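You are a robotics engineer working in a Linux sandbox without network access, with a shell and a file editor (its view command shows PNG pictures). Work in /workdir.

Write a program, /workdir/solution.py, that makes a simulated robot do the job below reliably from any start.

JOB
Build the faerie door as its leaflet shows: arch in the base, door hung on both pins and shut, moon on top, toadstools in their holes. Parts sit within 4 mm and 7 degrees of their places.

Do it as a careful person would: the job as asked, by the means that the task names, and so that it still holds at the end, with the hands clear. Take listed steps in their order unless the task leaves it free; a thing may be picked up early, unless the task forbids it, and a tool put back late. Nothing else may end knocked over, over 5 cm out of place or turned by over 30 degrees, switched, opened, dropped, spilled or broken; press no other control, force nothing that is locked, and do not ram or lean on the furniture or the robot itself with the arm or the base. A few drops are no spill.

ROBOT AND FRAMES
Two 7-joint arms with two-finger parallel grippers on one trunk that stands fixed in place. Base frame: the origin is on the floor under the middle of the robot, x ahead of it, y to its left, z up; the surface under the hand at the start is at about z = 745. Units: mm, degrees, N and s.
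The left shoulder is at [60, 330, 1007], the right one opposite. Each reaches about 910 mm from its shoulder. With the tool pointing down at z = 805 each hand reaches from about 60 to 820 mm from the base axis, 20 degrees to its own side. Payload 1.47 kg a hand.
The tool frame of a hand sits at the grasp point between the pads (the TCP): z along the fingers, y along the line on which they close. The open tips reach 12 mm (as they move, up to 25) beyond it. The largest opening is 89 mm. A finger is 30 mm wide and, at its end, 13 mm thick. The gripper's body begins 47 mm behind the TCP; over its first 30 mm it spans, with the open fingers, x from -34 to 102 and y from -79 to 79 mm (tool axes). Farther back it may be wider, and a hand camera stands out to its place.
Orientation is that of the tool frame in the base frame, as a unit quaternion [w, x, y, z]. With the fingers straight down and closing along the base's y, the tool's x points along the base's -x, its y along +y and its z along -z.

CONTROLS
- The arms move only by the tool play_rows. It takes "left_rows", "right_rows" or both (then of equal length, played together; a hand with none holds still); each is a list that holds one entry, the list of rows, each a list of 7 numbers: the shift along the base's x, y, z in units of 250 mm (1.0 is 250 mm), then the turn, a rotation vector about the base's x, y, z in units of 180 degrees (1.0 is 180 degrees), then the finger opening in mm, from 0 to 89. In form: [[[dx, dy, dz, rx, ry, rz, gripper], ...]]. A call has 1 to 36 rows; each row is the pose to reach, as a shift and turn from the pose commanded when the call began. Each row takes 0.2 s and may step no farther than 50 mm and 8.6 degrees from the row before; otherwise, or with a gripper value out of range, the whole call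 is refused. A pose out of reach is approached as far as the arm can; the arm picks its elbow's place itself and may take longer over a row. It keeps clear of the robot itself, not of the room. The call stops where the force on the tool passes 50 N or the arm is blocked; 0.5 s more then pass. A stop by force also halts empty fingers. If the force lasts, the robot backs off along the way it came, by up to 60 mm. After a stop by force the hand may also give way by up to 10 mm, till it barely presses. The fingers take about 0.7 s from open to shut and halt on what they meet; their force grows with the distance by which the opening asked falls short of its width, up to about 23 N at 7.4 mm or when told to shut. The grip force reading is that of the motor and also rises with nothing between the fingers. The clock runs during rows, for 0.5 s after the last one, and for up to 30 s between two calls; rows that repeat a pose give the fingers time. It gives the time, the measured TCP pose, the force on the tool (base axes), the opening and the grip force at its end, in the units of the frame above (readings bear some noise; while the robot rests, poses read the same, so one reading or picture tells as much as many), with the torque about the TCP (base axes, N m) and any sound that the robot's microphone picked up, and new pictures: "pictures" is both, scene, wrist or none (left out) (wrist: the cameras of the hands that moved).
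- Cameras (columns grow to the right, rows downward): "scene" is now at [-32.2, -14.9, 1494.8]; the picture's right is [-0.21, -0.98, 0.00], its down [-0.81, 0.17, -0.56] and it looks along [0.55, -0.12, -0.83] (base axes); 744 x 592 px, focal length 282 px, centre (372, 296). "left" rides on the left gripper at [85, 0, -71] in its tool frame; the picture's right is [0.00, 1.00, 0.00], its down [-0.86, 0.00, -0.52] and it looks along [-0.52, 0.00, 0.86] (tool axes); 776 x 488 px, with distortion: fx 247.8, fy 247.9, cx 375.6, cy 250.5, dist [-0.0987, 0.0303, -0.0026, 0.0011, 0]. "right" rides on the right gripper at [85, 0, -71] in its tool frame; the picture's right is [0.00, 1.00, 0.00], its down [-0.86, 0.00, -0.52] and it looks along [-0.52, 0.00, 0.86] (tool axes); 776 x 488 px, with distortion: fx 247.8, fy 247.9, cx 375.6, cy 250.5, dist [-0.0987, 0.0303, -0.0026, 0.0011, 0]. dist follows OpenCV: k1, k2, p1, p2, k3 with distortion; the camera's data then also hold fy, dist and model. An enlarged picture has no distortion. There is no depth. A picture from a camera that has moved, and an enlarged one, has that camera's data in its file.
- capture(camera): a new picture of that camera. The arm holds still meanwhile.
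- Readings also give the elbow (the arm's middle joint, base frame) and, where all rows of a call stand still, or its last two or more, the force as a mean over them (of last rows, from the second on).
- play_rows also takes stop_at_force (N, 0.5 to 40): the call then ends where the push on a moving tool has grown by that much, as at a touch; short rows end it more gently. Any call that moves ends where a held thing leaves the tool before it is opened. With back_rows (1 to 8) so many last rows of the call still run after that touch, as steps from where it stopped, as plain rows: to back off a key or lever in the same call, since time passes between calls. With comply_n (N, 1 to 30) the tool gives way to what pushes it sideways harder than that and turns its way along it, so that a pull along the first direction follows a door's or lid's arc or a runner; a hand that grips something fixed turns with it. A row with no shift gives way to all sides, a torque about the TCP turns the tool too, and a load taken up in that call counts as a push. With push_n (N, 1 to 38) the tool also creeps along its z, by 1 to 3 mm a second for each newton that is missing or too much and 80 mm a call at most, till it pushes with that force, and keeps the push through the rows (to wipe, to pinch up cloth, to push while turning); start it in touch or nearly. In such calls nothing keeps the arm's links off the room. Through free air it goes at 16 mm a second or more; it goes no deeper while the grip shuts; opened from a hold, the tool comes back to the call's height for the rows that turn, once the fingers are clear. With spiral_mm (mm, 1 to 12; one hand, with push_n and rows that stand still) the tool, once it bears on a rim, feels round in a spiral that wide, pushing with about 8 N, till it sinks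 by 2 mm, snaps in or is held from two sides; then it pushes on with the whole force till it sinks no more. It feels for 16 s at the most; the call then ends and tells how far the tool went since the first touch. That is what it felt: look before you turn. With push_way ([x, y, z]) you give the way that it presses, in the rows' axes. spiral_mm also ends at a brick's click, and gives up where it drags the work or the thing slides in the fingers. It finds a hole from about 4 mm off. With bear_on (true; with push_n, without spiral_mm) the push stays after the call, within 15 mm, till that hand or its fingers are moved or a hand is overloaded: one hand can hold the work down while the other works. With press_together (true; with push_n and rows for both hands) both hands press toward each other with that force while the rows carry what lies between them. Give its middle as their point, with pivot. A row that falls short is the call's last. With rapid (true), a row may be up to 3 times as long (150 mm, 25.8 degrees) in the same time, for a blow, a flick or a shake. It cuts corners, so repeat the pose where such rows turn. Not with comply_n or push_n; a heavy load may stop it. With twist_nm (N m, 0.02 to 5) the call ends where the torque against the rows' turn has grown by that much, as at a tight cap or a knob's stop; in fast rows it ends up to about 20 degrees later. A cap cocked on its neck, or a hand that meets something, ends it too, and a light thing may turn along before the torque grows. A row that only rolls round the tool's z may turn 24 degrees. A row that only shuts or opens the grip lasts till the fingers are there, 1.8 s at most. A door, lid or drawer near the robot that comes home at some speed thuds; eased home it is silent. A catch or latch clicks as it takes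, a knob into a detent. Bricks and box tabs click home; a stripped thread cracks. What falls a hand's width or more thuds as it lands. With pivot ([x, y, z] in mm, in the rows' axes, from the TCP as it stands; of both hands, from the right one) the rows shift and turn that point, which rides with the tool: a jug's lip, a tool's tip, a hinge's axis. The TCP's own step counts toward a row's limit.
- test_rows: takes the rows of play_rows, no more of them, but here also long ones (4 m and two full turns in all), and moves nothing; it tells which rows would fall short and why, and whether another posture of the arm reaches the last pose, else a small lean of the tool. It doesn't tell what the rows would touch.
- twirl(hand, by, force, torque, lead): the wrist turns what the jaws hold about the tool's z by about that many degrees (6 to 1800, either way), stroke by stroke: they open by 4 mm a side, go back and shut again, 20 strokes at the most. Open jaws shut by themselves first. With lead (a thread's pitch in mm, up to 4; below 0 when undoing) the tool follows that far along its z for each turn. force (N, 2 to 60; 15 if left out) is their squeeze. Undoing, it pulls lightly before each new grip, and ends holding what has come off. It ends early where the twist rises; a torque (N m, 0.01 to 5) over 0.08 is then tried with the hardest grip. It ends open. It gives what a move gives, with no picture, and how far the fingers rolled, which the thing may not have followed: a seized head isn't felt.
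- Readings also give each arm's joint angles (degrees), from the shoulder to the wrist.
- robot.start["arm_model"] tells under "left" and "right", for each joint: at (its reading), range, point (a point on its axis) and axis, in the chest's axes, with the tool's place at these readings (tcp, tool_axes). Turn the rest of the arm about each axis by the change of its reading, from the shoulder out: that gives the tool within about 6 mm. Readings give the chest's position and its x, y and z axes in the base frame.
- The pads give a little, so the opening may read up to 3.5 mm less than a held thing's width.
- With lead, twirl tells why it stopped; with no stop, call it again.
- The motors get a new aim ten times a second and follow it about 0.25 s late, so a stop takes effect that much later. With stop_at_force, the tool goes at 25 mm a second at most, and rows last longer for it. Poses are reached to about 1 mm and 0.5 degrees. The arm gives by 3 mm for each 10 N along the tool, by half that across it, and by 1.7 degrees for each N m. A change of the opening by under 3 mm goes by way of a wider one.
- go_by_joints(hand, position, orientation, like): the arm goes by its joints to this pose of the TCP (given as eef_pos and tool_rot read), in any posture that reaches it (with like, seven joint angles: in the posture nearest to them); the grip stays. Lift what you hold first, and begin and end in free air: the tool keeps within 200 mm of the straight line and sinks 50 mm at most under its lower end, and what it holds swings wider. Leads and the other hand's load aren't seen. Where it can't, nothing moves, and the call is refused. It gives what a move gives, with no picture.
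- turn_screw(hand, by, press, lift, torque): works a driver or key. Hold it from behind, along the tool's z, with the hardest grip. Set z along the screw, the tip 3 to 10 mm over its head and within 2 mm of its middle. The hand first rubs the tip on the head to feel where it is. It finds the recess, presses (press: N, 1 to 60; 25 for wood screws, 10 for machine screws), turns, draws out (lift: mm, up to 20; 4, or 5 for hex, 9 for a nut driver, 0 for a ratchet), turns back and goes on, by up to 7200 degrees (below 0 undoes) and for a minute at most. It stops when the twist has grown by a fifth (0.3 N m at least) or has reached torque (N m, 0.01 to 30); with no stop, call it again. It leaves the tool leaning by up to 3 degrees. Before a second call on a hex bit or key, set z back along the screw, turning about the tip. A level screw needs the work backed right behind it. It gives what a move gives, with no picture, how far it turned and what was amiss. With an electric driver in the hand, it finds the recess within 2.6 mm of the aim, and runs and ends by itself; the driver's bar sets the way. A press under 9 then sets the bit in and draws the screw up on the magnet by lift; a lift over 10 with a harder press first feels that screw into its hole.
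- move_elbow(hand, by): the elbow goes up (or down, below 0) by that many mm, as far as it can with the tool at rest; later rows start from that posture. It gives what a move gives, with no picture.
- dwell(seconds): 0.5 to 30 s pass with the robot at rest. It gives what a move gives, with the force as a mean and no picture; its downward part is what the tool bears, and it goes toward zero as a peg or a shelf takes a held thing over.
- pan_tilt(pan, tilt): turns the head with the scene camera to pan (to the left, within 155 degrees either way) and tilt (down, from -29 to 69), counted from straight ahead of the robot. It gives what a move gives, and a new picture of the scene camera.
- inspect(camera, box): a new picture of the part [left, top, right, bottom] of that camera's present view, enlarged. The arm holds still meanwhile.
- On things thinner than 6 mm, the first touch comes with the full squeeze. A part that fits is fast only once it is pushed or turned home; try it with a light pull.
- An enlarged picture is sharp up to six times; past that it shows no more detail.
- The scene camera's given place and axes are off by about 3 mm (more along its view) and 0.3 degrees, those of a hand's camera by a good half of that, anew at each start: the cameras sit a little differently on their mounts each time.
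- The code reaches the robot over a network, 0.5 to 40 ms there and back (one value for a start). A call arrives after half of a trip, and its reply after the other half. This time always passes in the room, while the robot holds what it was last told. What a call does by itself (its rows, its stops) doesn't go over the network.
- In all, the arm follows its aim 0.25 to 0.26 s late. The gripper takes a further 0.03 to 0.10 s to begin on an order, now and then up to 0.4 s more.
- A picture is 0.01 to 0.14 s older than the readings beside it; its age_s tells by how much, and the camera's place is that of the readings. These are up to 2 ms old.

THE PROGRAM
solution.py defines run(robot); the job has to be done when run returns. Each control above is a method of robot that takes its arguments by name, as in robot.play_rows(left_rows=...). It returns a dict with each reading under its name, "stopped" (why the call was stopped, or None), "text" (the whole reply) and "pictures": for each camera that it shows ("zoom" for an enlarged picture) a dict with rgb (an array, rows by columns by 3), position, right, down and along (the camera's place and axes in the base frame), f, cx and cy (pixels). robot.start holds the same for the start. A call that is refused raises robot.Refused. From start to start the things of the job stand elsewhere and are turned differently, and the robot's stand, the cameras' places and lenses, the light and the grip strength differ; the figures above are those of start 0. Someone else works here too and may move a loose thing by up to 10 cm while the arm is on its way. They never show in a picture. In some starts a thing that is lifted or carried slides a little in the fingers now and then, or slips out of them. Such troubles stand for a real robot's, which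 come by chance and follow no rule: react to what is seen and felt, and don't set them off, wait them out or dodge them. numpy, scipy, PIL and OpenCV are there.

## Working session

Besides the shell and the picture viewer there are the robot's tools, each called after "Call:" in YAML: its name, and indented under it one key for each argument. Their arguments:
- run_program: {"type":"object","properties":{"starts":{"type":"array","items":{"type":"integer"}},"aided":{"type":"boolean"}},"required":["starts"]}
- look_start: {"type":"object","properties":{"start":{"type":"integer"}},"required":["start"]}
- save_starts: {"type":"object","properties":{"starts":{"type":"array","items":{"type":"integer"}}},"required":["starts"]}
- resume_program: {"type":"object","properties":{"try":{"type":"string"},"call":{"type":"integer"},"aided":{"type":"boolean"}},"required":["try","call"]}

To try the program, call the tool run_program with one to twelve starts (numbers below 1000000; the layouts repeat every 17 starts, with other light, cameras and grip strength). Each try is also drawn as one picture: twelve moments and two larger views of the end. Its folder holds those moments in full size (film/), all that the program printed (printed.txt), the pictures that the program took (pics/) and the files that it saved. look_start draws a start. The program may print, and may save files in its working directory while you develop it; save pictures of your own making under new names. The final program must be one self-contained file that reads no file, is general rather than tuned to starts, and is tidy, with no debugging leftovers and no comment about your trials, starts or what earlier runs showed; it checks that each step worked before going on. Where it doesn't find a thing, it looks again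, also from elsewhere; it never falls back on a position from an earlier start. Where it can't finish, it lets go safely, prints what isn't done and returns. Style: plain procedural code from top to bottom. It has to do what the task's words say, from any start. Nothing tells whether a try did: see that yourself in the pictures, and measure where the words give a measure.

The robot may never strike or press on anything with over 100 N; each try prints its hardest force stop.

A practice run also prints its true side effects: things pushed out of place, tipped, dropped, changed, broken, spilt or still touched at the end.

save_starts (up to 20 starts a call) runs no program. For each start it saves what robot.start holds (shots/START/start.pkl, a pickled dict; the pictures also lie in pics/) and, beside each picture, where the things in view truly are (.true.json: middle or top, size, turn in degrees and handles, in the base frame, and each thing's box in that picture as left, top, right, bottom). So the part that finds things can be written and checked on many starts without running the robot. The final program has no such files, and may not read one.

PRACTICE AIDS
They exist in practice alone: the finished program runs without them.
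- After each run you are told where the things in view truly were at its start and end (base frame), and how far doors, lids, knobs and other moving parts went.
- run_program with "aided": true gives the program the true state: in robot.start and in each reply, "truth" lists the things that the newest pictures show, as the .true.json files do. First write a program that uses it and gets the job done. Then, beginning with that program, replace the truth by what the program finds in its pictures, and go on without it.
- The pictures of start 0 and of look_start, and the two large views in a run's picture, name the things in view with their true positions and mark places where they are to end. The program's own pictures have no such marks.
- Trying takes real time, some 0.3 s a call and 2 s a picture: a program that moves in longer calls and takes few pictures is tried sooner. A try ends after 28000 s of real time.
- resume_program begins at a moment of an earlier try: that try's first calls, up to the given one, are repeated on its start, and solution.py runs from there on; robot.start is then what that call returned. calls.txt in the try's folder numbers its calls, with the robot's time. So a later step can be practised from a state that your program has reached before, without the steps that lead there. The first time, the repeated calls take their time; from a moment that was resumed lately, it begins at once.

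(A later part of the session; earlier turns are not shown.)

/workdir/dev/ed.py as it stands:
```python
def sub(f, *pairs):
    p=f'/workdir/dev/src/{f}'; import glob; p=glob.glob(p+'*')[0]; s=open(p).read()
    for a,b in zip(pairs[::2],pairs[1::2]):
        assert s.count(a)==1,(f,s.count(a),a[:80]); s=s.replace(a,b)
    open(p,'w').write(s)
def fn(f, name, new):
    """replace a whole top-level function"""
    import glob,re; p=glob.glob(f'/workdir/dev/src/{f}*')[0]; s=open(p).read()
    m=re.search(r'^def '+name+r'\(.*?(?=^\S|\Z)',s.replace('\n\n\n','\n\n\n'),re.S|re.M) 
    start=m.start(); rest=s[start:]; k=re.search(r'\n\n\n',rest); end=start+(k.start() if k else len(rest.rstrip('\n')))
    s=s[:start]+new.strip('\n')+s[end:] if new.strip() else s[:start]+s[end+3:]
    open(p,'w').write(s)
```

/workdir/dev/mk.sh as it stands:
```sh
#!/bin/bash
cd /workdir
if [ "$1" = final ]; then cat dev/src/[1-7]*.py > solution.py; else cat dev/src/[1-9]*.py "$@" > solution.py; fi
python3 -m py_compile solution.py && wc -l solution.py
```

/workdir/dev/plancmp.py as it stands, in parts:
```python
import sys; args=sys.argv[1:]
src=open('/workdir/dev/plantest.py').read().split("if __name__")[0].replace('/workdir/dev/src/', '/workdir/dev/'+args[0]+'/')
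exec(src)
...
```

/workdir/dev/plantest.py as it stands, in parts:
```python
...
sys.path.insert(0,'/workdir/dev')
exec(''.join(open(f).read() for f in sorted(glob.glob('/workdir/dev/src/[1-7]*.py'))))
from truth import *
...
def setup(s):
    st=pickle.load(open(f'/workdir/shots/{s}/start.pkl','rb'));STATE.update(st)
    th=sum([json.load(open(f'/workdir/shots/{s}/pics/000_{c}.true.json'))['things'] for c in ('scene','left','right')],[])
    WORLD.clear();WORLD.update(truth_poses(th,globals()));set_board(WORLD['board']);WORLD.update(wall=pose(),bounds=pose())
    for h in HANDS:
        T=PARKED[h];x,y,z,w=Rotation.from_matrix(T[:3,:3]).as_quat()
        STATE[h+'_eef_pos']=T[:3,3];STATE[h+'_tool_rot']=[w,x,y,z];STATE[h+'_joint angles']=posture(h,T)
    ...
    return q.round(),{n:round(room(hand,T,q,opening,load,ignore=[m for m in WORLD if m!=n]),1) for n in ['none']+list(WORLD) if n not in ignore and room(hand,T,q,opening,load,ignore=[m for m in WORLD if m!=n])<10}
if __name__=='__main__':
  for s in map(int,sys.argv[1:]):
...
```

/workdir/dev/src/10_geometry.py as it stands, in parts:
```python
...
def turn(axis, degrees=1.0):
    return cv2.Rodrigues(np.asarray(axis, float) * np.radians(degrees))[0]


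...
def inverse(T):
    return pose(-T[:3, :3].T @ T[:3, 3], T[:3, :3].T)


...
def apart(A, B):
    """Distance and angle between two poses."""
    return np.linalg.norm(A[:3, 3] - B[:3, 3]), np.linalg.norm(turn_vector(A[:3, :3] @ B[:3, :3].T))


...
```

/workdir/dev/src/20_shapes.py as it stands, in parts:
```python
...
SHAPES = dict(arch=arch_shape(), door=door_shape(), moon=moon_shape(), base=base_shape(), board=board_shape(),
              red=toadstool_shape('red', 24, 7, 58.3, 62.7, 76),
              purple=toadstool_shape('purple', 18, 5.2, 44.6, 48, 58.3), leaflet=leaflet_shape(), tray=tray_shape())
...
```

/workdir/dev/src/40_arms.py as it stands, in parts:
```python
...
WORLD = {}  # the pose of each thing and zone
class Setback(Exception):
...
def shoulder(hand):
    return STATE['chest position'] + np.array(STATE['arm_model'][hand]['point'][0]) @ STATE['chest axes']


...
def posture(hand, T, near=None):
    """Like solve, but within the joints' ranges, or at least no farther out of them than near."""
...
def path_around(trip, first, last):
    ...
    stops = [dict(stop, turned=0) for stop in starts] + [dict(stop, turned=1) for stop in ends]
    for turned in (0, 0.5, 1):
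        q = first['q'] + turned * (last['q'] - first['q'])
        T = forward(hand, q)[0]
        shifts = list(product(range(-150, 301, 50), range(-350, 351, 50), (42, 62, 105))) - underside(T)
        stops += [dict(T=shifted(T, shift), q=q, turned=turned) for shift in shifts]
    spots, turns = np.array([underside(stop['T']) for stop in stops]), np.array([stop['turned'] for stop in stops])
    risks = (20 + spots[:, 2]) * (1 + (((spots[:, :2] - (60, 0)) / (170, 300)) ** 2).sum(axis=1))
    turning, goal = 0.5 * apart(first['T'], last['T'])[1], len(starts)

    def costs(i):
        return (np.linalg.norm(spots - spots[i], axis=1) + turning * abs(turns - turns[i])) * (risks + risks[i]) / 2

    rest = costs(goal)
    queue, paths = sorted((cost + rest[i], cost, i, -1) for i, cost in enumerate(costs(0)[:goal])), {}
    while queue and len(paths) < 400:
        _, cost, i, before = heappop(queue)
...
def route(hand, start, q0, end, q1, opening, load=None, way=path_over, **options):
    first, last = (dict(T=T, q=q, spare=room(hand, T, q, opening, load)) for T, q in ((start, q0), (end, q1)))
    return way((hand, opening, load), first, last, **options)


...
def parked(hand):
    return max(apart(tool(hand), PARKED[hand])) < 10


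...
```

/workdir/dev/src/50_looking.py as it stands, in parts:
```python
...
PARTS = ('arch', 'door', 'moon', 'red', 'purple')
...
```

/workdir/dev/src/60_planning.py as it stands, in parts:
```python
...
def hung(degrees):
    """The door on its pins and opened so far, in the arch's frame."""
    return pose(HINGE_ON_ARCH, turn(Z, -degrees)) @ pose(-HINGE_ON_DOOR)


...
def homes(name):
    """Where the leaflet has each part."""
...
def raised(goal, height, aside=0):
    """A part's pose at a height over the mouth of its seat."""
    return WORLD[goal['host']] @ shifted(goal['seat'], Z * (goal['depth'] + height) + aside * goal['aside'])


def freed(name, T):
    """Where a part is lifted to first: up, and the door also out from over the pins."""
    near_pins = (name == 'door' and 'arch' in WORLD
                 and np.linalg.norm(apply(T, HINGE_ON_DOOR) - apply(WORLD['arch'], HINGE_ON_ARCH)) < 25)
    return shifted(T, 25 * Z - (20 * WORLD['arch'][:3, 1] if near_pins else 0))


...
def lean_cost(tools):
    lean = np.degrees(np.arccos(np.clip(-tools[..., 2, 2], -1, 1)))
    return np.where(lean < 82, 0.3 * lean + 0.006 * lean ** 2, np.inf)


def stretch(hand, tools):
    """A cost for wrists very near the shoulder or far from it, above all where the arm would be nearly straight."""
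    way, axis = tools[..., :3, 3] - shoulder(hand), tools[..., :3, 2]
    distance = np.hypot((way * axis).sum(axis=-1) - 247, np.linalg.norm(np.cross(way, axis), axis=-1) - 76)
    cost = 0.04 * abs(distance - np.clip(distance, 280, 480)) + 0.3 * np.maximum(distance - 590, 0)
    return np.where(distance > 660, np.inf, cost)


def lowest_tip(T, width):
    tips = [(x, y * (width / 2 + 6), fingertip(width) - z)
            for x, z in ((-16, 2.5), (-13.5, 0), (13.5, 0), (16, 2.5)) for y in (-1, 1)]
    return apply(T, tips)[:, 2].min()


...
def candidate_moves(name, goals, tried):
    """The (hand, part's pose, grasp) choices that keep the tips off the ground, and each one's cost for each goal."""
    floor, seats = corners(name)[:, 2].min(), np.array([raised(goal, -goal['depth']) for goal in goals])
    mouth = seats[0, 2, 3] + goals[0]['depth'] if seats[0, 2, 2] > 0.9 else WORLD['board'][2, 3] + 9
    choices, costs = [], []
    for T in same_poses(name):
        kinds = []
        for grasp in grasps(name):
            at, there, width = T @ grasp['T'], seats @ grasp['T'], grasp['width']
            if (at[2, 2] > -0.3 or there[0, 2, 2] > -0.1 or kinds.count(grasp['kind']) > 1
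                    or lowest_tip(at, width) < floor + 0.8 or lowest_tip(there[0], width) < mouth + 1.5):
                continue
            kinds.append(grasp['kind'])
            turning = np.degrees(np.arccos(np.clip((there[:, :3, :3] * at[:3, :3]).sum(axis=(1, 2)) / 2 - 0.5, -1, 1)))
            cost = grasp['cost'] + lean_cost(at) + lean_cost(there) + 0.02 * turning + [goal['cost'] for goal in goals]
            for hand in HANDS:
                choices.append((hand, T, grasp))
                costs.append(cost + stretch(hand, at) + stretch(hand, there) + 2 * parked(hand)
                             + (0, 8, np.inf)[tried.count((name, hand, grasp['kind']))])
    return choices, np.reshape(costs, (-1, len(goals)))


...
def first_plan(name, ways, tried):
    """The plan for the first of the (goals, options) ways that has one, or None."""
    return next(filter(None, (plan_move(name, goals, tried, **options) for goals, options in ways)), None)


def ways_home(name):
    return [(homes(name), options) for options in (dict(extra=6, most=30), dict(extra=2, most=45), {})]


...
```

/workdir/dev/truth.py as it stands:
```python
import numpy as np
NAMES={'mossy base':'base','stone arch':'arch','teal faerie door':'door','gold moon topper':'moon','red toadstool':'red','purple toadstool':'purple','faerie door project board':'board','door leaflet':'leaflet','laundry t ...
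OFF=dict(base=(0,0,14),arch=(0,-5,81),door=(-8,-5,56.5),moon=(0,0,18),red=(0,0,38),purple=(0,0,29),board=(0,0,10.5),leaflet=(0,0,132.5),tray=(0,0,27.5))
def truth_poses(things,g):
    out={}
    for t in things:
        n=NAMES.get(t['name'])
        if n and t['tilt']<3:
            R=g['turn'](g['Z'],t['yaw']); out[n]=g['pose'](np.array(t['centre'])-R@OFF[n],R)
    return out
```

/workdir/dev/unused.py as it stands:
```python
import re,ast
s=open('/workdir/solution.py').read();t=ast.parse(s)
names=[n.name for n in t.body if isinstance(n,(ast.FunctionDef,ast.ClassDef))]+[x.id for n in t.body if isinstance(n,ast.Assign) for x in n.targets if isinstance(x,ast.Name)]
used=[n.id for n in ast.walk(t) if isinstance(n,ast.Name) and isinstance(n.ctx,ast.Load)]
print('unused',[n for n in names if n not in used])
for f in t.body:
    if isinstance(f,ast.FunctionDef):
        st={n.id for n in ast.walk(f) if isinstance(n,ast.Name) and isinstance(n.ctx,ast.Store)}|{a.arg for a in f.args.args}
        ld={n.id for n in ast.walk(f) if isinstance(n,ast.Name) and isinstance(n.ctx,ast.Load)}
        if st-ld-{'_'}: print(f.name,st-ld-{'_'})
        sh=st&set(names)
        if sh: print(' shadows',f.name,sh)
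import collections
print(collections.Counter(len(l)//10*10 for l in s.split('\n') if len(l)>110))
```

```bash
cd /workdir && cp -r dev/src dev/src_bak_067 && cat > /tmp/pt.py <<'E'
import sys
src=sys.argv[1]
code=open('/workdir/dev/plantest.py').read().split("if __name__")[0].replace('/workdir/dev/src/',f'/workdir/dev/{src}/')
exec(code)
for s in range(1000,1017):
    setup(s);out=[]
    for n in PARTS:
        if n not in WORLD: out.append(n+' ?');continue
        t=time.time();p=first_plan(n,ways_home(n),[])
        if p:
            hand,g,goal=p
            a,b=freed(n,WORLD[n])@g['T'],raised(goal,22,1)@g['T'];q0,q1=posture(hand,a),posture(hand,b)
            ly=WORLD.pop(n);load=(n,inverse(g['T']))
            path=('round' in SHAPES[n] and route(hand,a,q0,b,q1,g['width'],load,path_around)) or route(hand,a,q0,b,q1,g['width'],load)
            out.append(f"{n}:{hand[0]}{g['kind']}dq{abs(q1[6]-q0[6]):.0f},n{len(path)}".replace(' ',''))
        else: out.append(n+':-'); goal=homes(n)[0]
        WORLD[n]=raised(goal,-goal['depth']) if n!='door' else WORLD['arch']@hung(0)
    print(s,*out,flush=True)
E
python3 - <<'E'
exec(open('/workdir/dev/ed.py').read())
sub('40',"turning, goal = 0.5 * apart(first['T'], last['T'])[1], len(starts)",
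 "turning, goal = 0.5 * max(apart(first['T'], last['T'])[1], abs(last['q'][6] - first['q'][6])), len(starts)")
sub('60','''def lowest_tip(T, width):''','''def wrist_turn(hand, tools):
    """Roughly the last joint's angle, which cannot pass through a half turn."""
    way = (tools[..., :3, 3] - shoulder(hand)) * (1, 1, 0)
    return np.degrees(np.arctan2((way * tools[..., :3, 1]).sum(axis=-1), (way * tools[..., :3, 0]).sum(axis=-1)))


def lowest_tip(T, width):''',
"cost = grasp['cost'] + lean_cost(at) + lean_cost(there) + 0.02 * turning + [goal['cost'] for goal in goals]",
"cost = grasp['cost'] + lean_cost(at) + lean_cost(there) + [goal['cost'] for goal in goals]",
'''                choices.append((hand, T, grasp))
                costs.append(cost + stretch(hand, at) + stretch(hand, there) + 2 * parked(hand)
''','''                winding = np.maximum(turning, abs(wrist_turn(hand, there) - wrist_turn(hand, at)))
                choices.append((hand, T, grasp))
                costs.append(cost + stretch(hand, at) + stretch(hand, there) + 0.02 * winding + 2 * parked(hand)
''')
E
diff -r dev/src dev/src_bak_067; (timeout 550 python3 /tmp/pt.py src_bak_067 > /tmp/old.txt 2>&1 &) ; timeout 550 python3 /tmp/pt.py src > /tmp/new.txt 2>&1; sleep 5; cat /tmp/old.txt; echo; cat /tmp/new.txt
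```

```text
diff -r dev/src/40_arms.py dev/src_bak_067/40_arms.py
217c217
<     turning, goal = 0.5 * max(apart(first['T'], last['T'])[1], abs(last['q'][6] - first['q'][6])), len(starts)
---
>     turning, goal = 0.5 * apart(first['T'], last['T'])[1], len(starts)
diff -r dev/src/60_planning.py dev/src_bak_067/60_planning.py
170,175d169
< def wrist_turn(hand, tools):
<     """Roughly the last joint's angle, which cannot pass through a half turn."""
<     way = (tools[..., :3, 3] - shoulder(hand)) * (1, 1, 0)
<     return np.degrees(np.arctan2((way * tools[..., :3, 1]).sum(axis=-1), (way * tools[..., :3, 0]).sum(axis=-1)))
< 
< 
206c200
<             cost = grasp['cost'] + lean_cost(at) + lean_cost(there) + [goal['cost'] for goal in goals]
---
>             cost = grasp['cost'] + lean_cost(at) + lean_cost(there) + 0.02 * turning + [goal['cost'] for goal in goals]
208d201
<                 winding = np.maximum(turning, abs(wrist_turn(hand, there) - wrist_turn(hand, at)))
210c203
<                 costs.append(cost + stretch(hand, at) + stretch(hand, there) + 0.02 * winding + 2 * parked(hand)
---
>                 costs.append(cost + stretch(hand, at) + stretch(hand, there) + 2 * parked(hand)
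1000 arch:r(0,0,0)dq107,n35 door:r(0,0,0)dq52,n31 moon:r(2,0,0)dq33,n33 red:r(0,0,0)dq17,n45 purple:r(0,0,0)dq30,n24
1001 arch:r(0,0,0)dq46,n24 door:r(0,0,0)dq116,n21 moon:r(2,0,180)dq99,n36 red ? purple:l(0,0,0)dq34,n27
1002 arch:r(0,0,0)dq63,n25 door:r(0,0,0)dq132,n26 moon:r(2,-10,180)dq10,n31 red:r(0,0,180)dq13,n13 purple:l(0,0,180)dq37,n50
1003 arch:r(0,0,0)dq119,n40 door:r(0,0,0)dq69,n42 moon:r(2,0,180)dq9,n20 red:r(0,0,0)dq26,n44 purple:r(0,0,0)dq57,n39
1004 arch:l(0,0,0)dq28,n19 door:l(0,0,0)dq44,n24 moon:r(2,0,0)dq25,n28 red:r(0,0,0)dq35,n35 purple:r(0,0,180)dq35,n32
1005 arch:r(0,0,0)dq24,n19 door:r(0,0,0)dq44,n15 moon:r(2,0,180)dq33,n26 red:r(0,-10,180)dq64,n28 purple:r(0,0,180)dq3,n17
1006 arch:r(0,0,0)dq120,n38 door:r(0,0,0)dq181,n33 moon:r(1,0,180)dq112,n41 red:r(0,0,180)dq15,n14 purple:r(0,0,0)dq41,n38
1007 arch:l(0,0,0)dq262,n55 door:l(0,0,0)dq31,n43 moon:l(2,0,180)dq36,n34 red:r(0,0,0)dq6,n21 purple:r(0,0,0)dq16,n19
1008 arch:r(0,0,0)dq71,n27 door:r(0,0,0)dq12,n23 moon ? red:r(0,0,180)dq53,n37 purple:r(0,0,180)dq11,n13
1009 arch:r(0,0,0)dq44,n19 door:r(0,0,0)dq21,n11 moon ? red ? purple:r(0,0,0)dq4,n23
1010 arch:l(0,0,0)dq161,n42 door:r(0,0,0)dq120,n60 moon:r(2,0,180)dq17,n24 red:r(0,0,180)dq15,n23 purple:r(0,0,180)dq15,n30
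1011 arch:r(0,0,0)dq21,n20 door:r(0,0,0)dq48,n17 moon:r(1,0,180)dq33,n25 red:r(0,0,180)dq22,n33 purple:r(0,0,0)dq36,n35
1012 arch:l(0,-20,0)dq248,n57 door:l(0,0,0)dq19,n32 moon:r(2,0,0)dq43,n38 red:r(0,0,0)dq27,n35 purple:r(0,0,0)dq0,n20
1013 arch:r(0,0,0)dq91,n28 door:r(0,0,0)dq34,n28 moon:r(2,0,180)dq104,n35 red:r(0,0,0)dq35,n35 purple:r(0,0,0)dq7,n12
1014 arch:l(0,0,0)dq14,n23 door:l(0,0,0)dq91,n36 moon:r(2,0,180)dq29,n23 red:l(0,10,0)dq22,n16 purple:l(0,0,0)dq7,n16
1015 arch:r(0,0,0)dq16,n27 door:r(0,0,0)dq90,n31 moon:r(2,0,180)dq2,n20 red:r(0,0,0)dq22,n15 purple:r(0,0,180)dq30,n22
1016 arch:r(0,0,0)dq81,n35 door:r(0,0,0)dq148,n29 moon:r(2,10,180)dq256,n68 red:r(0,0,0)dq19,n12 purple:r(0,-10,0)dq18,n32

1000 arch:r(0,0,0)dq107,n35 door:r(0,0,0)dq52,n31 moon:r(2,0,0)dq33,n33 red:r(0,0,0)dq17,n45 purple:r(0,0,0)dq15,n25
1001 arch:r(0,0,0)dq46,n24 door:r(0,0,0)dq116,n21 moon:r(2,0,180)dq99,n36 red ? purple:l(0,0,180)dq19,n29
1002 arch:r(0,0,0)dq63,n25 door:r(0,0,0)dq132,n26 moon:r(2,-10,180)dq10,n31 red:l(0,0,0)dq8,n14 purple:l(0,0,180)dq17,n49
1003 arch:r(0,0,0)dq119,n40 door:r(0,0,0)dq69,n42 moon:r(2,0,180)dq9,n20 red:r(0,0,180)dq11,n40 purple:r(0,0,180)dq27,n41
1004 arch:l(0,0,0)dq28,n19 door:l(0,0,0)dq44,n24 moon:r(2,0,180)dq25,n28 red:r(0,0,0)dq20,n36 purple:r(0,0,180)dq15,n32
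1005 arch:r(0,0,0)dq24,n19 door:r(0,0,0)dq44,n15 moon:r(2,0,180)dq33,n26 red:r(0,-10,0)dq64,n28 purple:r(0,0,0)dq2,n20
1006 arch:r(0,0,0)dq120,n38 door:r(0,0,0)dq181,n33 moon:r(1,0,180)dq68,n35 red:r(0,0,180)dq5,n19 purple:r(0,0,0)dq21,n34
1007 arch:l(0,0,0)dq262,n55 door:l(0,0,0)dq31,n43 moon:l(2,0,180)dq36,n34 red:r(0,0,0)dq6,n21 purple:r(0,0,180)dq11,n15
1008 arch:r(0,0,0)dq71,n27 door:r(0,0,0)dq12,n23 moon ? red:r(0,0,180)dq28,n40 purple:r(0,0,180)dq6,n13
1009 arch:r(0,0,0)dq44,n19 door:r(0,0,0)dq21,n11 moon ? red ? purple:r(0,0,0)dq4,n23
1010 arch:l(0,0,0)dq161,n42 door:r(0,0,0)dq120,n60 moon:r(2,0,0)dq17,n24 red:r(0,0,180)dq5,n29 purple:r(0,0,0)dq10,n35
1011 arch:r(0,0,0)dq21,n20 door:r(0,0,0)dq48,n17 moon:r(1,0,180)dq33,n25 red:r(0,0,180)dq7,n36 purple:r(0,0,0)dq21,n37
1012 arch:l(0,-20,0)dq248,n57 door:l(0,0,0)dq19,n32 moon:r(2,0,0)dq43,n38 red:r(0,0,180)dq12,n44 purple:r(0,0,0)dq0,n20
1013 arch:r(0,0,0)dq91,n28 door:r(0,0,0)dq34,n28 moon:r(2,0,0)dq76,n31 red:r(0,0,0)dq20,n36 purple:r(0,0,0)dq2,n11
1014 arch:l(0,0,0)dq14,n23 door:l(0,0,0)dq91,n36 moon:r(2,0,0)dq29,n23 red:l(0,10,0)dq3,n18 purple:l(0,0,180)dq2,n16
1015 arch:r(0,0,0)dq16,n27 door:r(0,0,0)dq90,n31 moon:r(2,0,180)dq2,n20 red:r(0,0,0)dq7,n15 purple:r(0,0,180)dq15,n21
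1016 arch:r(0,0,0)dq81,n35 door:r(0,0,0)dq148,n29 moon:r(2,10,0)dq104,n46 red:r(0,0,0)dq14,n12 purple:r(0,-10,0)dq18,n32
```

```bash
cd /workdir && dev/mk.sh final && python3 dev/unused.py; awk 'length>120' solution.py; grep -n "open(\|pickle\|json\|truth\|import " solution.py; sed -n 1,30p solution.py; cp -r dev/src dev/src_bak_068; cp solution.py dev/final_068.py
```

```text
2154 solution.py
unused ['run']
Counter({110: 94, 120: 4})
7:from functools import lru_cache
8:from heapq import heappop, heappush
9:from itertools import islice, product
11:import cv2
12:import numpy as np
13:from scipy.spatial import ConvexHull
14:from scipy.spatial.transform import Rotation
"""Builds the faerie door: arch, door, moon, toadstools, in the leaflet's order.

Every part has a shape model. Parts are found by colour, measured by fitting the model's
edges to pictures, and measured again in the hand just before they are lowered into place.
Poses are 4 x 4 matrices in the base frame; lengths are in mm and angles in degrees.
"""
from functools import lru_cache
from heapq import heappop, heappush
from itertools import islice, product

import cv2
import numpy as np
from scipy.spatial import ConvexHull
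from scipy.spatial.transform import Rotation

X, Y, Z = np.eye(3)
RANDOM = np.random.default_rng(0)


# ---------------------------------------------------------------- poses

def turn(axis, degrees=1.0):
    return cv2.Rodrigues(np.asarray(axis, float) * np.radians(degrees))[0]


def turn_vector(R):
    return Rotation.from_matrix(R).as_rotvec(degrees=True)


def pose(p=(0, 0, 0), R=np.eye(3)):
```

Call:
run_program:
  starts: [295,296,297,298,299,300,301,302,303,304,305,306]

```text
start 295: the program ran to its end; ended at 680 s after 301 calls; force stops 0; side effects: none; picture: runs/068_start295/film.png
truly, at the start (base frame, mm): mossy base middle [626.0, -206.0, 768.0], turned -68.0 degrees; stone arch middle [581.0, 40.0, 835.0], turned -90.0 degrees; teal faerie door middle [472.0, 48.0, 810.0], turned -90.0 degrees; gold moon topper middle [341.0, -273.0, 760.0], turned -156.0 degrees; red toadstool middle [379.0, -313.0, 766.0], turned -175.0 degrees; purple toadstool middle [338.0, -204.0, 774.0], turned 13.0 degrees; purple t-shirt middle [531.0, -588.0, 783.0]; faerie door project board middle [517.0, -90.0, 755.0], turned -90.0 degrees; laundry tray middle [527.0, -580.0, 772.0], turned -90.0 degrees
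truly, at the end (base frame, mm): mossy base middle [626.0, -206.0, 768.0], turned -68.0 degrees; stone arch middle [649.0, -197.0, 848.0], turned -68.0 degrees; teal faerie door middle [636.0, -194.0, 842.0], turned -67.0 degrees; gold moon topper middle [655.0, -195.0, 938.0], turned -68.0 degrees; red toadstool middle [626.0, -280.0, 805.0], turned 167.0 degrees; purple toadstool middle [571.0, -148.0, 796.0], turned 13.0 degrees; folded green t-shirt middle [507.0, 355.0, 776.0], turned -89.0 degrees; folded green t-shirt middle [517.0, 359.0, 755.0], turned -91.0 degrees; sign letter a middle [387.0, 547.0, 751.0], turned -70.0 degrees
The faerie door is built.

start 296: the program ran to its end; ended at 776 s after 344 calls; force stops 0; side effects: none; picture: runs/068_start296/film.png
truly, at the start (base frame, mm): mossy base middle [614.0, -78.0, 768.0], turned 91.0 degrees; stone arch middle [580.0, 140.0, 835.0], turned -90.0 degrees; teal faerie door middle [472.0, 148.0, 810.0], turned -90.0 degrees; gold moon topper middle [346.0, 112.0, 763.0], turned -75.0 degrees; red toadstool middle [479.0, 57.0, 792.0], turned 71.0 degrees; purple toadstool middle [378.0, -123.0, 783.0], turned -103.0 degrees; faerie door project board middle [517.0, 10.0, 755.0], turned -90.0 degrees; folded green t-shirt middle [507.0, 456.0, 776.0], turned -89.0 degrees; purple t-shirt middle [531.0, -488.0, 783.0]; laundry tray middle [527.0, -480.0, 772.0], turned -90.0 degrees; folded green t-shirt middle [517.0, 460.0, 755.0], turned -91.0 degrees
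truly, at the end (base frame, mm): mossy base middle [614.0, -78.0, 768.0], turned 91.0 degrees; stone arch middle [590.0, -79.0, 848.0], turned 91.0 degrees; teal faerie door middle [600.0, -86.0, 842.0], turned 91.0 degrees; gold moon topper middle [583.0, -79.0, 938.0], turned -90.0 degrees; red toadstool middle [639.0, -10.0, 805.0], turned -139.0 degrees; purple toadstool middle [645.0, -152.0, 796.0], turned -111.0 degrees; folded green t-shirt middle [507.0, 456.0, 776.0], turned -89.0 degrees; folded green t-shirt middle [517.0, 460.0, 755.0], turned -91.0 degrees; purple t-shirt middle [531.0, -488.0, 783.0]
red: the red is not where it was
red: the fingers did not close on the red
red: the fingers did not close on the red
The faerie door is built.

start 297: the program ran to its end; ended at 591 s after 252 calls; force stops 0; side effects: none; picture: runs/068_start297/film.png
truly, at the start (base frame, mm): mossy base middle [490.0, -262.0, 768.0], turned -97.0 degrees; stone arch middle [521.0, 8.0, 835.0], turned -90.0 degrees; teal faerie door middle [413.0, 15.0, 810.0], turned -90.0 degrees; gold moon topper middle [633.0, -165.0, 763.0], turned 58.0 degrees; red toadstool middle [638.0, -81.0, 783.0], turned 9.0 degrees; purple toadstool middle [373.0, -399.0, 774.0], turned -138.0 degrees; folded green t-shirt middle [457.0, 305.0, 776.0], turned -89.0 degrees; folded green t-shirt middle [467.0, 310.0, 755.0], turned -91.0 degrees; faerie door project board middle [459.0, -123.0, 755.0], turned -90.0 degrees; door leaflet middle [786.0, 111.0, 878.0], turned -91.0 degrees
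truly, at the end (base frame, mm): mossy base middle [490.0, -262.0, 768.0], turned -97.0 degrees; stone arch middle [514.0, -265.0, 848.0], turned -97.0 degrees; teal faerie door middle [505.0, -256.0, 842.0], turned -97.0 degrees; gold moon topper middle [521.0, -266.0, 938.0], turned 81.0 degrees; red toadstool middle [454.0, -326.0, 805.0], turned -2.0 degrees; purple toadstool middle [470.0, -186.0, 796.0], turned 176.0 degrees; folded green t-shirt middle [457.0, 305.0, 776.0], turned -89.0 degrees; folded green t-shirt middle [467.0, 310.0, 755.0], turned -91.0 degrees; half moon middle [422.0, 503.0, 751.0], turned -65.0 degrees; sign letter a middle [337.0, 497.0, 751.0], turned -70.0 degrees
purple: the purple is not where it was
The faerie door is built.

start 298: the program ran to its end; ended at 600 s after 261 calls; force stops 0; side effects: none; picture: runs/068_start298/film.png
truly, at the start (base frame, mm): mossy base middle [633.0, -77.0, 768.0], turned -22.0 degrees; stone arch middle [582.0, 199.0, 835.0], turned -90.0 degrees; teal faerie door middle [473.0, 207.0, 810.0], turned -90.0 degrees; gold moon topper middle [343.0, 49.0, 763.0], turned 48.0 degrees; red toadstool middle [444.0, 106.0, 792.0], turned 72.0 degrees; purple toadstool middle [353.0, -148.0, 774.0], turned -32.0 degrees; purple t-shirt middle [531.0, -438.0, 783.0]; faerie door project board middle [519.0, 69.0, 755.0], turned -90.0 degrees; laundry tray middle [527.0, -430.0, 772.0], turned -90.0 degrees; folded green t-shirt middle [507.0, 506.0, 776.0], turned -89.0 degrees
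truly, at the end (base frame, mm): mossy base middle [633.0, -77.0, 768.0], turned -22.0 degrees; stone arch middle [643.0, -54.0, 848.0], turned -22.0 degrees; teal faerie door middle [632.0, -60.0, 842.0], turned -21.0 degrees; gold moon topper middle [645.0, -48.0, 938.0], turned -22.0 degrees; red toadstool middle [686.0, -127.0, 805.0], turned 53.0 degrees; purple toadstool middle [554.0, -76.0, 796.0], turned -31.0 degrees; folded green t-shirt middle [507.0, 506.0, 776.0], turned -89.0 degrees; purple t-shirt middle [531.0, -438.0, 783.0]; folded green t-shirt middle [517.0, 510.0, 755.0], turned -91.0 degrees
purple: the purple is not where it was
The faerie door is built.

start 299: the program ran to its end; ended at 535 s after 252 calls; force stops 0; side effects: none; picture: runs/068_start299/film.png
truly, at the start (base frame, mm): mossy base middle [571.0, -259.0, 768.0], turned -26.0 degrees; stone arch middle [530.0, 40.0, 835.0], turned -90.0 degrees; teal faerie door middle [422.0, 48.0, 810.0], turned -90.0 degrees; gold moon topper middle [442.0, -49.0, 772.0], turned 76.0 degrees; red toadstool middle [307.0, -134.0, 783.0], turned -164.0 degrees; purple toadstool middle [391.0, -312.0, 783.0], turned -21.0 degrees; faerie door project board middle [467.0, -90.0, 755.0], turned -90.0 degrees; folded green t-shirt middle [457.0, 355.0, 776.0], turned -89.0 degrees; folded green t-shirt middle [467.0, 360.0, 755.0], turned -91.0 degrees
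truly, at the end (base frame, mm): mossy base middle [571.0, -259.0, 768.0], turned -26.0 degrees; stone arch middle [582.0, -236.0, 848.0], turned -26.0 degrees; teal faerie door middle [571.0, -242.0, 842.0], turned -25.0 degrees; gold moon topper middle [585.0, -230.0, 938.0], turned -25.0 degrees; red toadstool middle [621.0, -312.0, 805.0], turned 179.0 degrees; purple toadstool middle [492.0, -253.0, 796.0], turned -17.0 degrees; folded green t-shirt middle [457.0, 355.0, 776.0], turned -89.0 degrees; folded green t-shirt middle [467.0, 360.0, 755.0], turned -91.0 degrees; half moon middle [422.0, 553.0, 751.0], turned -65.0 degrees; sign letter a middle [337.0, 547.0, 751.0], turned -70.0 degrees
The faerie door is built.

start 300: the program ran to its end; ended at 526 s after 266 calls; force stops 0; side effects: none; picture: runs/068_start300/film.png
truly, at the start (base frame, mm): mossy base middle [480.0, -65.0, 768.0], turned -134.0 degrees; stone arch middle [484.0, 213.0, 835.0], turned -92.0 degrees; teal faerie door middle [376.0, 225.0, 810.0], turned -92.0 degrees; gold moon topper middle [307.0, 163.0, 772.0], turned -128.0 degrees; red toadstool middle [322.0, -233.0, 783.0], turned 139.0 degrees; purple toadstool middle [408.0, 138.0, 783.0], turned 166.0 degrees; faerie door project board middle [416.0, 85.0, 755.0], turned -92.0 degrees; door leaflet middle [731.0, 200.0, 878.0], turned -89.0 degrees; purple t-shirt middle [431.0, -438.0, 783.0]; laundry tray middle [427.0, -430.0, 772.0], turned -90.0 degrees; folded green t-shirt middle [407.0, 505.0, 776.0], turned -89.0 degrees; folded green t-shirt middle [417.0, 510.0, 755.0], turned -91.0 degrees
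truly, at the end (base frame, mm): mossy base middle [480.0, -65.0, 768.0], turned -134.0 degrees; stone arch middle [497.0, -83.0, 848.0], turned -134.0 degrees; teal faerie door middle [495.0, -70.0, 842.0], turned -134.0 degrees; gold moon topper middle [502.0, -88.0, 938.0], turned -134.0 degrees; red toadstool middle [413.0, -96.0, 805.0], turned -169.0 degrees; purple toadstool middle [510.0, 7.0, 796.0], turned 160.0 degrees; purple t-shirt middle [431.0, -438.0, 783.0]; folded green t-shirt middle [407.0, 505.0, 776.0], turned -89.0 degrees; laundry tray middle [427.0, -430.0, 772.0], turned -90.0 degrees; folded green t-shirt middle [417.0, 510.0, 755.0], turned -91.0 degrees
The faerie door is built.

start 301: the program ran to its end; ended at 546 s after 245 calls; force stops 0; side effects: none; picture: runs/068_start301/film.png
truly, at the start (base frame, mm): mossy base middle [506.0, -314.0, 768.0], turned -147.0 degrees; stone arch middle [594.0, 11.0, 835.0], turned -97.0 degrees; teal faerie door middle [487.0, 33.0, 810.0], turned -97.0 degrees; gold moon topper middle [496.0, -68.0, 772.0], turned -113.0 degrees; red toadstool middle [346.0, -216.0, 783.0], turned 123.0 degrees; purple toadstool middle [377.0, -92.0, 783.0], turned 131.0 degrees; faerie door project board middle [514.0, -110.0, 755.0], turned -97.0 degrees; purple t-shirt middle [531.0, -588.0, 783.0]; laundry tray middle [527.0, -580.0, 772.0], turned -90.0 degrees; folded green t-shirt middle [507.0, 355.0, 776.0], turned -89.0 degrees; door leaflet middle [843.0, 125.0, 878.0], turned -93.0 degrees; folded green t-shirt middle [517.0, 359.0, 755.0], turned -91.0 degrees
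truly, at the end (base frame, mm): mossy base middle [506.0, -314.0, 768.0], turned -147.0 degrees; stone arch middle [520.0, -335.0, 848.0], turned -147.0 degrees; teal faerie door middle [520.0, -322.0, 842.0], turned -146.0 degrees; gold moon topper middle [523.0, -340.0, 938.0], turned -147.0 degrees; red toadstool middle [435.0, -329.0, 805.0], turned 110.0 degrees; purple toadstool middle [552.0, -249.0, 796.0], turned 120.0 degrees; folded green t-shirt middle [507.0, 355.0, 776.0], turned -89.0 degrees; folded green t-shirt middle [517.0, 359.0, 755.0], turned -91.0 degrees; sign letter a middle [387.0, 547.0, 751.0], turned -70.0 degrees
The faerie door is built.

start 302: the program ran to its end; ended at 532 s after 245 calls; force stops 0; side effects: none; picture: runs/068_start302/film.png
truly, at the start (base frame, mm): mossy base middle [481.0, -158.0, 768.0], turned 161.0 degrees; stone arch middle [513.0, 103.0, 835.0], turned -94.0 degrees; teal faerie door middle [405.0, 119.0, 810.0], turned -94.0 degrees; gold moon topper middle [620.0, 96.0, 763.0], turned -90.0 degrees; red toadstool middle [305.0, -9.0, 792.0], turned -121.0 degrees; purple toadstool middle [365.0, -344.0, 774.0], turned -115.0 degrees; faerie door project board middle [440.0, -22.0, 755.0], turned -94.0 degrees; folded green t-shirt middle [457.0, 405.0, 776.0], turned -89.0 degrees; door leaflet middle [770.0, 159.0, 878.0], turned -97.0 degrees; folded green t-shirt middle [467.0, 410.0, 755.0], turned -91.0 degrees; purple t-shirt middle [481.0, -538.0, 783.0]; laundry tray middle [477.0, -530.0, 772.0], turned -90.0 degrees
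truly, at the end (base frame, mm): mossy base middle [481.0, -158.0, 768.0], turned 161.0 degrees; stone arch middle [472.0, -181.0, 848.0], turned 161.0 degrees; teal faerie door middle [483.0, -174.0, 842.0], turned 161.0 degrees; gold moon topper middle [471.0, -188.0, 938.0], turned -19.0 degrees; red toadstool middle [425.0, -110.0, 805.0], turned -133.0 degrees; purple toadstool middle [560.0, -155.0, 796.0], turned -106.0 degrees; folded green t-shirt middle [457.0, 405.0, 776.0], turned -89.0 degrees; folded green t-shirt middle [467.0, 410.0, 755.0], turned -91.0 degrees
The faerie door is built.

start 303: the program ran to its end; ended at 583 s after 249 calls; force stops 0; side effects: none; picture: runs/068_start303/film.png
truly, at the start (base frame, mm): mossy base middle [544.0, -176.0, 768.0], turned -7.0 degrees; stone arch middle [480.0, 90.0, 835.0], turned -90.0 degrees; teal faerie door middle [372.0, 98.0, 810.0], turned -90.0 degrees; gold moon topper middle [251.0, -76.0, 763.0], turned 58.0 degrees; red toadstool middle [503.0, -50.0, 792.0], turned -34.0 degrees; purple toadstool middle [390.0, 16.0, 783.0], turned 121.0 degrees; faerie door project board middle [417.0, -40.0, 755.0], turned -90.0 degrees; door leaflet middle [732.0, 179.0, 878.0], turned -86.0 degrees; folded green t-shirt middle [407.0, 405.0, 776.0], turned -89.0 degrees; folded green t-shirt middle [417.0, 410.0, 755.0], turned -91.0 degrees
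truly, at the end (base frame, mm): mossy base middle [544.0, -176.0, 768.0], turned -7.0 degrees; stone arch middle [548.0, -152.0, 848.0], turned -7.0 degrees; teal faerie door middle [539.0, -161.0, 842.0], turned -6.0 degrees; gold moon topper middle [549.0, -146.0, 938.0], turned -8.0 degrees; red toadstool middle [609.0, -210.0, 805.0], turned 108.0 degrees; purple toadstool middle [468.0, -196.0, 796.0], turned 101.0 degrees; folded green t-shirt middle [407.0, 405.0, 776.0], turned -89.0 degrees; folded green t-shirt middle [417.0, 410.0, 755.0], turned -91.0 degrees; purple t-shirt middle [431.0, -538.0, 783.0]
red: the red is not where it was
The faerie door is built.

start 304: the program ran to its end; ended at 513 s after 253 calls; force stops 0; side effects: none; picture: runs/068_start304/film.png
truly, at the start (base frame, mm): mossy base middle [489.0, -66.0, 768.0], turned -154.0 degrees; stone arch middle [488.0, 109.0, 835.0], turned -91.0 degrees; teal faerie door middle [380.0, 118.0, 810.0], turned -91.0 degrees; gold moon topper middle [262.0, 51.0, 763.0], turned 141.0 degrees; red toadstool middle [604.0, 148.0, 762.0], turned 98.0 degrees; purple toadstool middle [234.0, -173.0, 774.0], turned -16.0 degrees; faerie door project board middle [422.0, -20.0, 755.0], turned -91.0 degrees; folded green t-shirt middle [407.0, 455.0, 776.0], turned -89.0 degrees; purple t-shirt middle [431.0, -488.0, 783.0]; laundry tray middle [427.0, -480.0, 772.0], turned -90.0 degrees
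truly, at the end (base frame, mm): mossy base middle [489.0, -66.0, 768.0], turned -154.0 degrees; stone arch middle [500.0, -89.0, 848.0], turned -154.0 degrees; teal faerie door middle [502.0, -76.0, 842.0], turned -153.0 degrees; gold moon topper middle [503.0, -94.0, 938.0], turned -153.0 degrees; red toadstool middle [416.0, -72.0, 805.0], turned 93.0 degrees; purple toadstool middle [542.0, -8.0, 796.0], turned 6.0 degrees; folded green t-shirt middle [407.0, 455.0, 776.0], turned -89.0 degrees; folded green t-shirt middle [417.0, 460.0, 755.0], turned -91.0 degrees; purple t-shirt middle [431.0, -488.0, 783.0]; laundry tray middle [427.0, -480.0, 772.0], turned -90.0 degrees
The faerie door is built.

start 305: the program ran to its end; ended at 557 s after 269 calls; force stops 0; side effects: none; picture: runs/068_start305/film.png
truly, at the start (base frame, mm): mossy base middle [511.0, -66.0, 768.0], turned -172.0 degrees; stone arch middle [478.0, 102.0, 835.0], turned -90.0 degrees; teal faerie door middle [370.0, 111.0, 810.0], turned -90.0 degrees; gold moon topper middle [345.0, -332.0, 763.0], turned -19.0 degrees; red toadstool middle [302.0, -32.0, 792.0], turned 170.0 degrees; purple toadstool middle [236.0, -282.0, 774.0], turned 96.0 degrees; faerie door project board middle [414.0, -27.0, 755.0], turned -90.0 degrees; purple t-shirt middle [431.0, -538.0, 783.0]; laundry tray middle [427.0, -530.0, 772.0], turned -90.0 degrees; door leaflet middle [745.0, 173.0, 878.0], turned -90.0 degrees; folded green t-shirt middle [407.0, 405.0, 776.0], turned -89.0 degrees; folded green t-shirt middle [417.0, 410.0, 755.0], turned -91.0 degrees
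truly, at the end (base frame, mm): mossy base middle [511.0, -66.0, 768.0], turned -172.0 degrees; stone arch middle [513.0, -91.0, 848.0], turned -172.0 degrees; teal faerie door middle [520.0, -79.0, 842.0], turned -172.0 degrees; gold moon topper middle [515.0, -98.0, 938.0], turned 8.0 degrees; red toadstool middle [439.0, -49.0, 805.0], turned 164.0 degrees; purple toadstool middle [580.0, -27.0, 796.0], turned 102.0 degrees; folded green t-shirt middle [407.0, 405.0, 776.0], turned -89.0 degrees; folded green t-shirt middle [417.0, 410.0, 755.0], turned -91.0 degrees; purple t-shirt middle [431.0, -538.0, 783.0]
The faerie door is built.

start 306: the program ran to its end; ended at 649 s after 273 calls; force stops 0; side effects: none; picture: runs/068_start306/film.png
truly, at the start (base frame, mm): mossy base middle [449.0, -344.0, 768.0], turned -12.0 degrees; stone arch middle [502.0, -11.0, 835.0], turned -98.0 degrees; teal faerie door middle [396.0, 12.0, 810.0], turned -98.0 degrees; gold moon topper middle [492.0, -106.0, 772.0], turned -176.0 degrees; red toadstool middle [359.0, -208.0, 792.0], turned 141.0 degrees; purple toadstool middle [344.0, -21.0, 783.0], turned -62.0 degrees; faerie door project board middle [421.0, -131.0, 755.0], turned -98.0 degrees; purple t-shirt middle [431.0, -588.0, 783.0]; laundry tray middle [427.0, -580.0, 772.0], turned -90.0 degrees; door leaflet middle [715.0, 87.0, 878.0], turned -90.0 degrees
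truly, at the end (base frame, mm): mossy base middle [449.0, -344.0, 768.0], turned -12.0 degrees; stone arch middle [454.0, -320.0, 848.0], turned -12.0 degrees; teal faerie door middle [444.0, -329.0, 842.0], turned -13.0 degrees; gold moon topper middle [455.0, -313.0, 938.0], turned 169.0 degrees; red toadstool middle [510.0, -384.0, 805.0], turned 125.0 degrees; purple toadstool middle [371.0, -357.0, 796.0], turned 110.0 degrees; folded green t-shirt middle [407.0, 355.0, 776.0], turned -89.0 degrees; folded green t-shirt middle [417.0, 360.0, 755.0], turned -91.0 degrees; half moon middle [372.0, 553.0, 751.0], turned -65.0 degrees
The faerie door is built.
```

```bash
cd /workdir && cat dev/judge.py | head -30; python3 dev/judge.py <<'E'
295 626 -206 -68 649 -197 848 -68 636 -194 842 -67 655 -195 938 -68 626 -280 805 571 -148 796
296 614 -78 91 590 -79 848 91 600 -86 842 91 583 -79 938 -90 639 -10 805 645 -152 796
297 490 -262 -97 514 -265 848 -97 505 -256 842 -97 521 -266 938 81 454 -326 805 470 -186 796
298 633 -77 -22 643 -54 848 -22 632 -60 842 -21 645 -48 938 -22 686 -127 805 554 -76 796
299 571 -259 -26 582 -236 848 -26 571 -242 842 -25 585 -230 938 -25 621 -312 805 492 -253 796
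300 480 -65 -134 497 -83 848 -134 495 -70 842 -134 502 -88 938 -134 413 -96 805 510 7 796
301 506 -314 -147 520 -335 848 -147 520 -322 842 -146 523 -340 938 -147 435 -329 805 552 -249 796
302 481 -158 161 472 -181 848 161 483 -174 842 161 471 -188 938 -19 425 -110 805 560 -155 796
303 544 -176 -7 548 -152 848 -7 539 -161 842 -6 549 -146 938 -8 609 -210 805 468 -196 796
304 489 -66 -154 500 -89 848 -154 502 -76 842 -153 503 -94 938 -153 416 -72 805 542 -8 796
305 511 -66 -172 513 -91 848 -172 520 -79 842 -172 515 -98 938 8 439 -49 805 580 -27 796
306 449 -344 -12 454 -320 848 -12 444 -329 842 -13 455 -313 938 169 510 -384 805 371 -357 796
E
grep -c . runs/068_start296/calls.txt; grep -i "thud\|heard" runs/068_start*/calls.txt | cut -c1-200 | head
```

```text
"""each input line: start, base x y yaw, arch x y z yaw, door x y z yaw, moon x y z yaw, red x y z, purple x y z"""
import sys,numpy as np
P=dict(arch=(0,25.7,848),door=(-7.9,14.65,842),moon=(0,32,938),red=(68,-26,805),purple=(-73.9,-28,796))
for l in sys.stdin:
    v=[float(w) for w in l.split()]
    if not v: continue
    s,bx,by,a=v[:4];v=v[4:];c,si=np.cos(np.radians(a)),np.sin(np.radians(a));out=[];ok=True
    for n,(x,y,z) in P.items():
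        p,v=v[:3],v[3:];d=np.linalg.norm(np.array(p)-(bx+c*x-si*y,by+si*x+c*y,z));t=0
        if n in('arch','door','moon'):
            m=180 if n=='moon' else 360;t=(v[0]-a+m/2)%m-m/2;v=v[1:]
        out.append(f'{n} {d:.1f}mm {t:+.0f}d');ok&=d<4 and abs(t)<7
    print(int(s),'OK ' if ok else 'BAD',' | '.join(out))
295 OK  arch 1.0mm +0d | door 1.0mm +1d | moon 1.2mm +0d | red 1.8mm +0d | purple 1.4mm +0d
296 OK  arch 1.8mm +0d | door 0.5mm +0d | moon 1.1mm -1d | red 0.5mm +0d | purple 1.8mm +0d
297 OK  arch 1.5mm +0d | door 0.5mm +0d | moon 0.8mm -2d | red 1.9mm +0d | purple 1.4mm +0d
298 OK  arch 0.9mm +0d | door 1.0mm +1d | moon 0.7mm +0d | red 0.5mm +0d | purple 0.7mm +0d
299 OK  arch 0.3mm +0d | door 0.8mm +1d | moon 0.2mm +1d | red 0.3mm +0d | purple 1.3mm +0d
300 OK  arch 1.5mm +0d | door 1.1mm +0d | moon 1.3mm +0d | red 1.1mm +0d | purple 1.3mm +0d
301 OK  arch 0.6mm +0d | door 0.6mm +1d | moon 0.9mm +0d | red 0.3mm +0d | purple 1.5mm +0d
302 OK  arch 1.4mm +0d | door 0.8mm +0d | moon 0.5mm +0d | red 1.3mm +0d | purple 0.6mm +0d
303 OK  arch 1.7mm +0d | door 1.2mm +1d | moon 2.1mm -1d | red 0.7mm +0d | purple 1.4mm +0d
304 OK  arch 0.3mm +0d | door 0.6mm +1d | moon 0.8mm +1d | red 0.7mm +0d | purple 1.2mm +0d
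305 OK  arch 1.6mm +0d | door 1.0mm +0d | moon 0.6mm +0d | red 1.3mm +0d | purple 1.0mm +0d
306 OK  arch 1.2mm +0d | door 1.0mm -1d | moon 0.7mm +1d | red 0.4mm +0d | purple 1.0mm +0d
344
```

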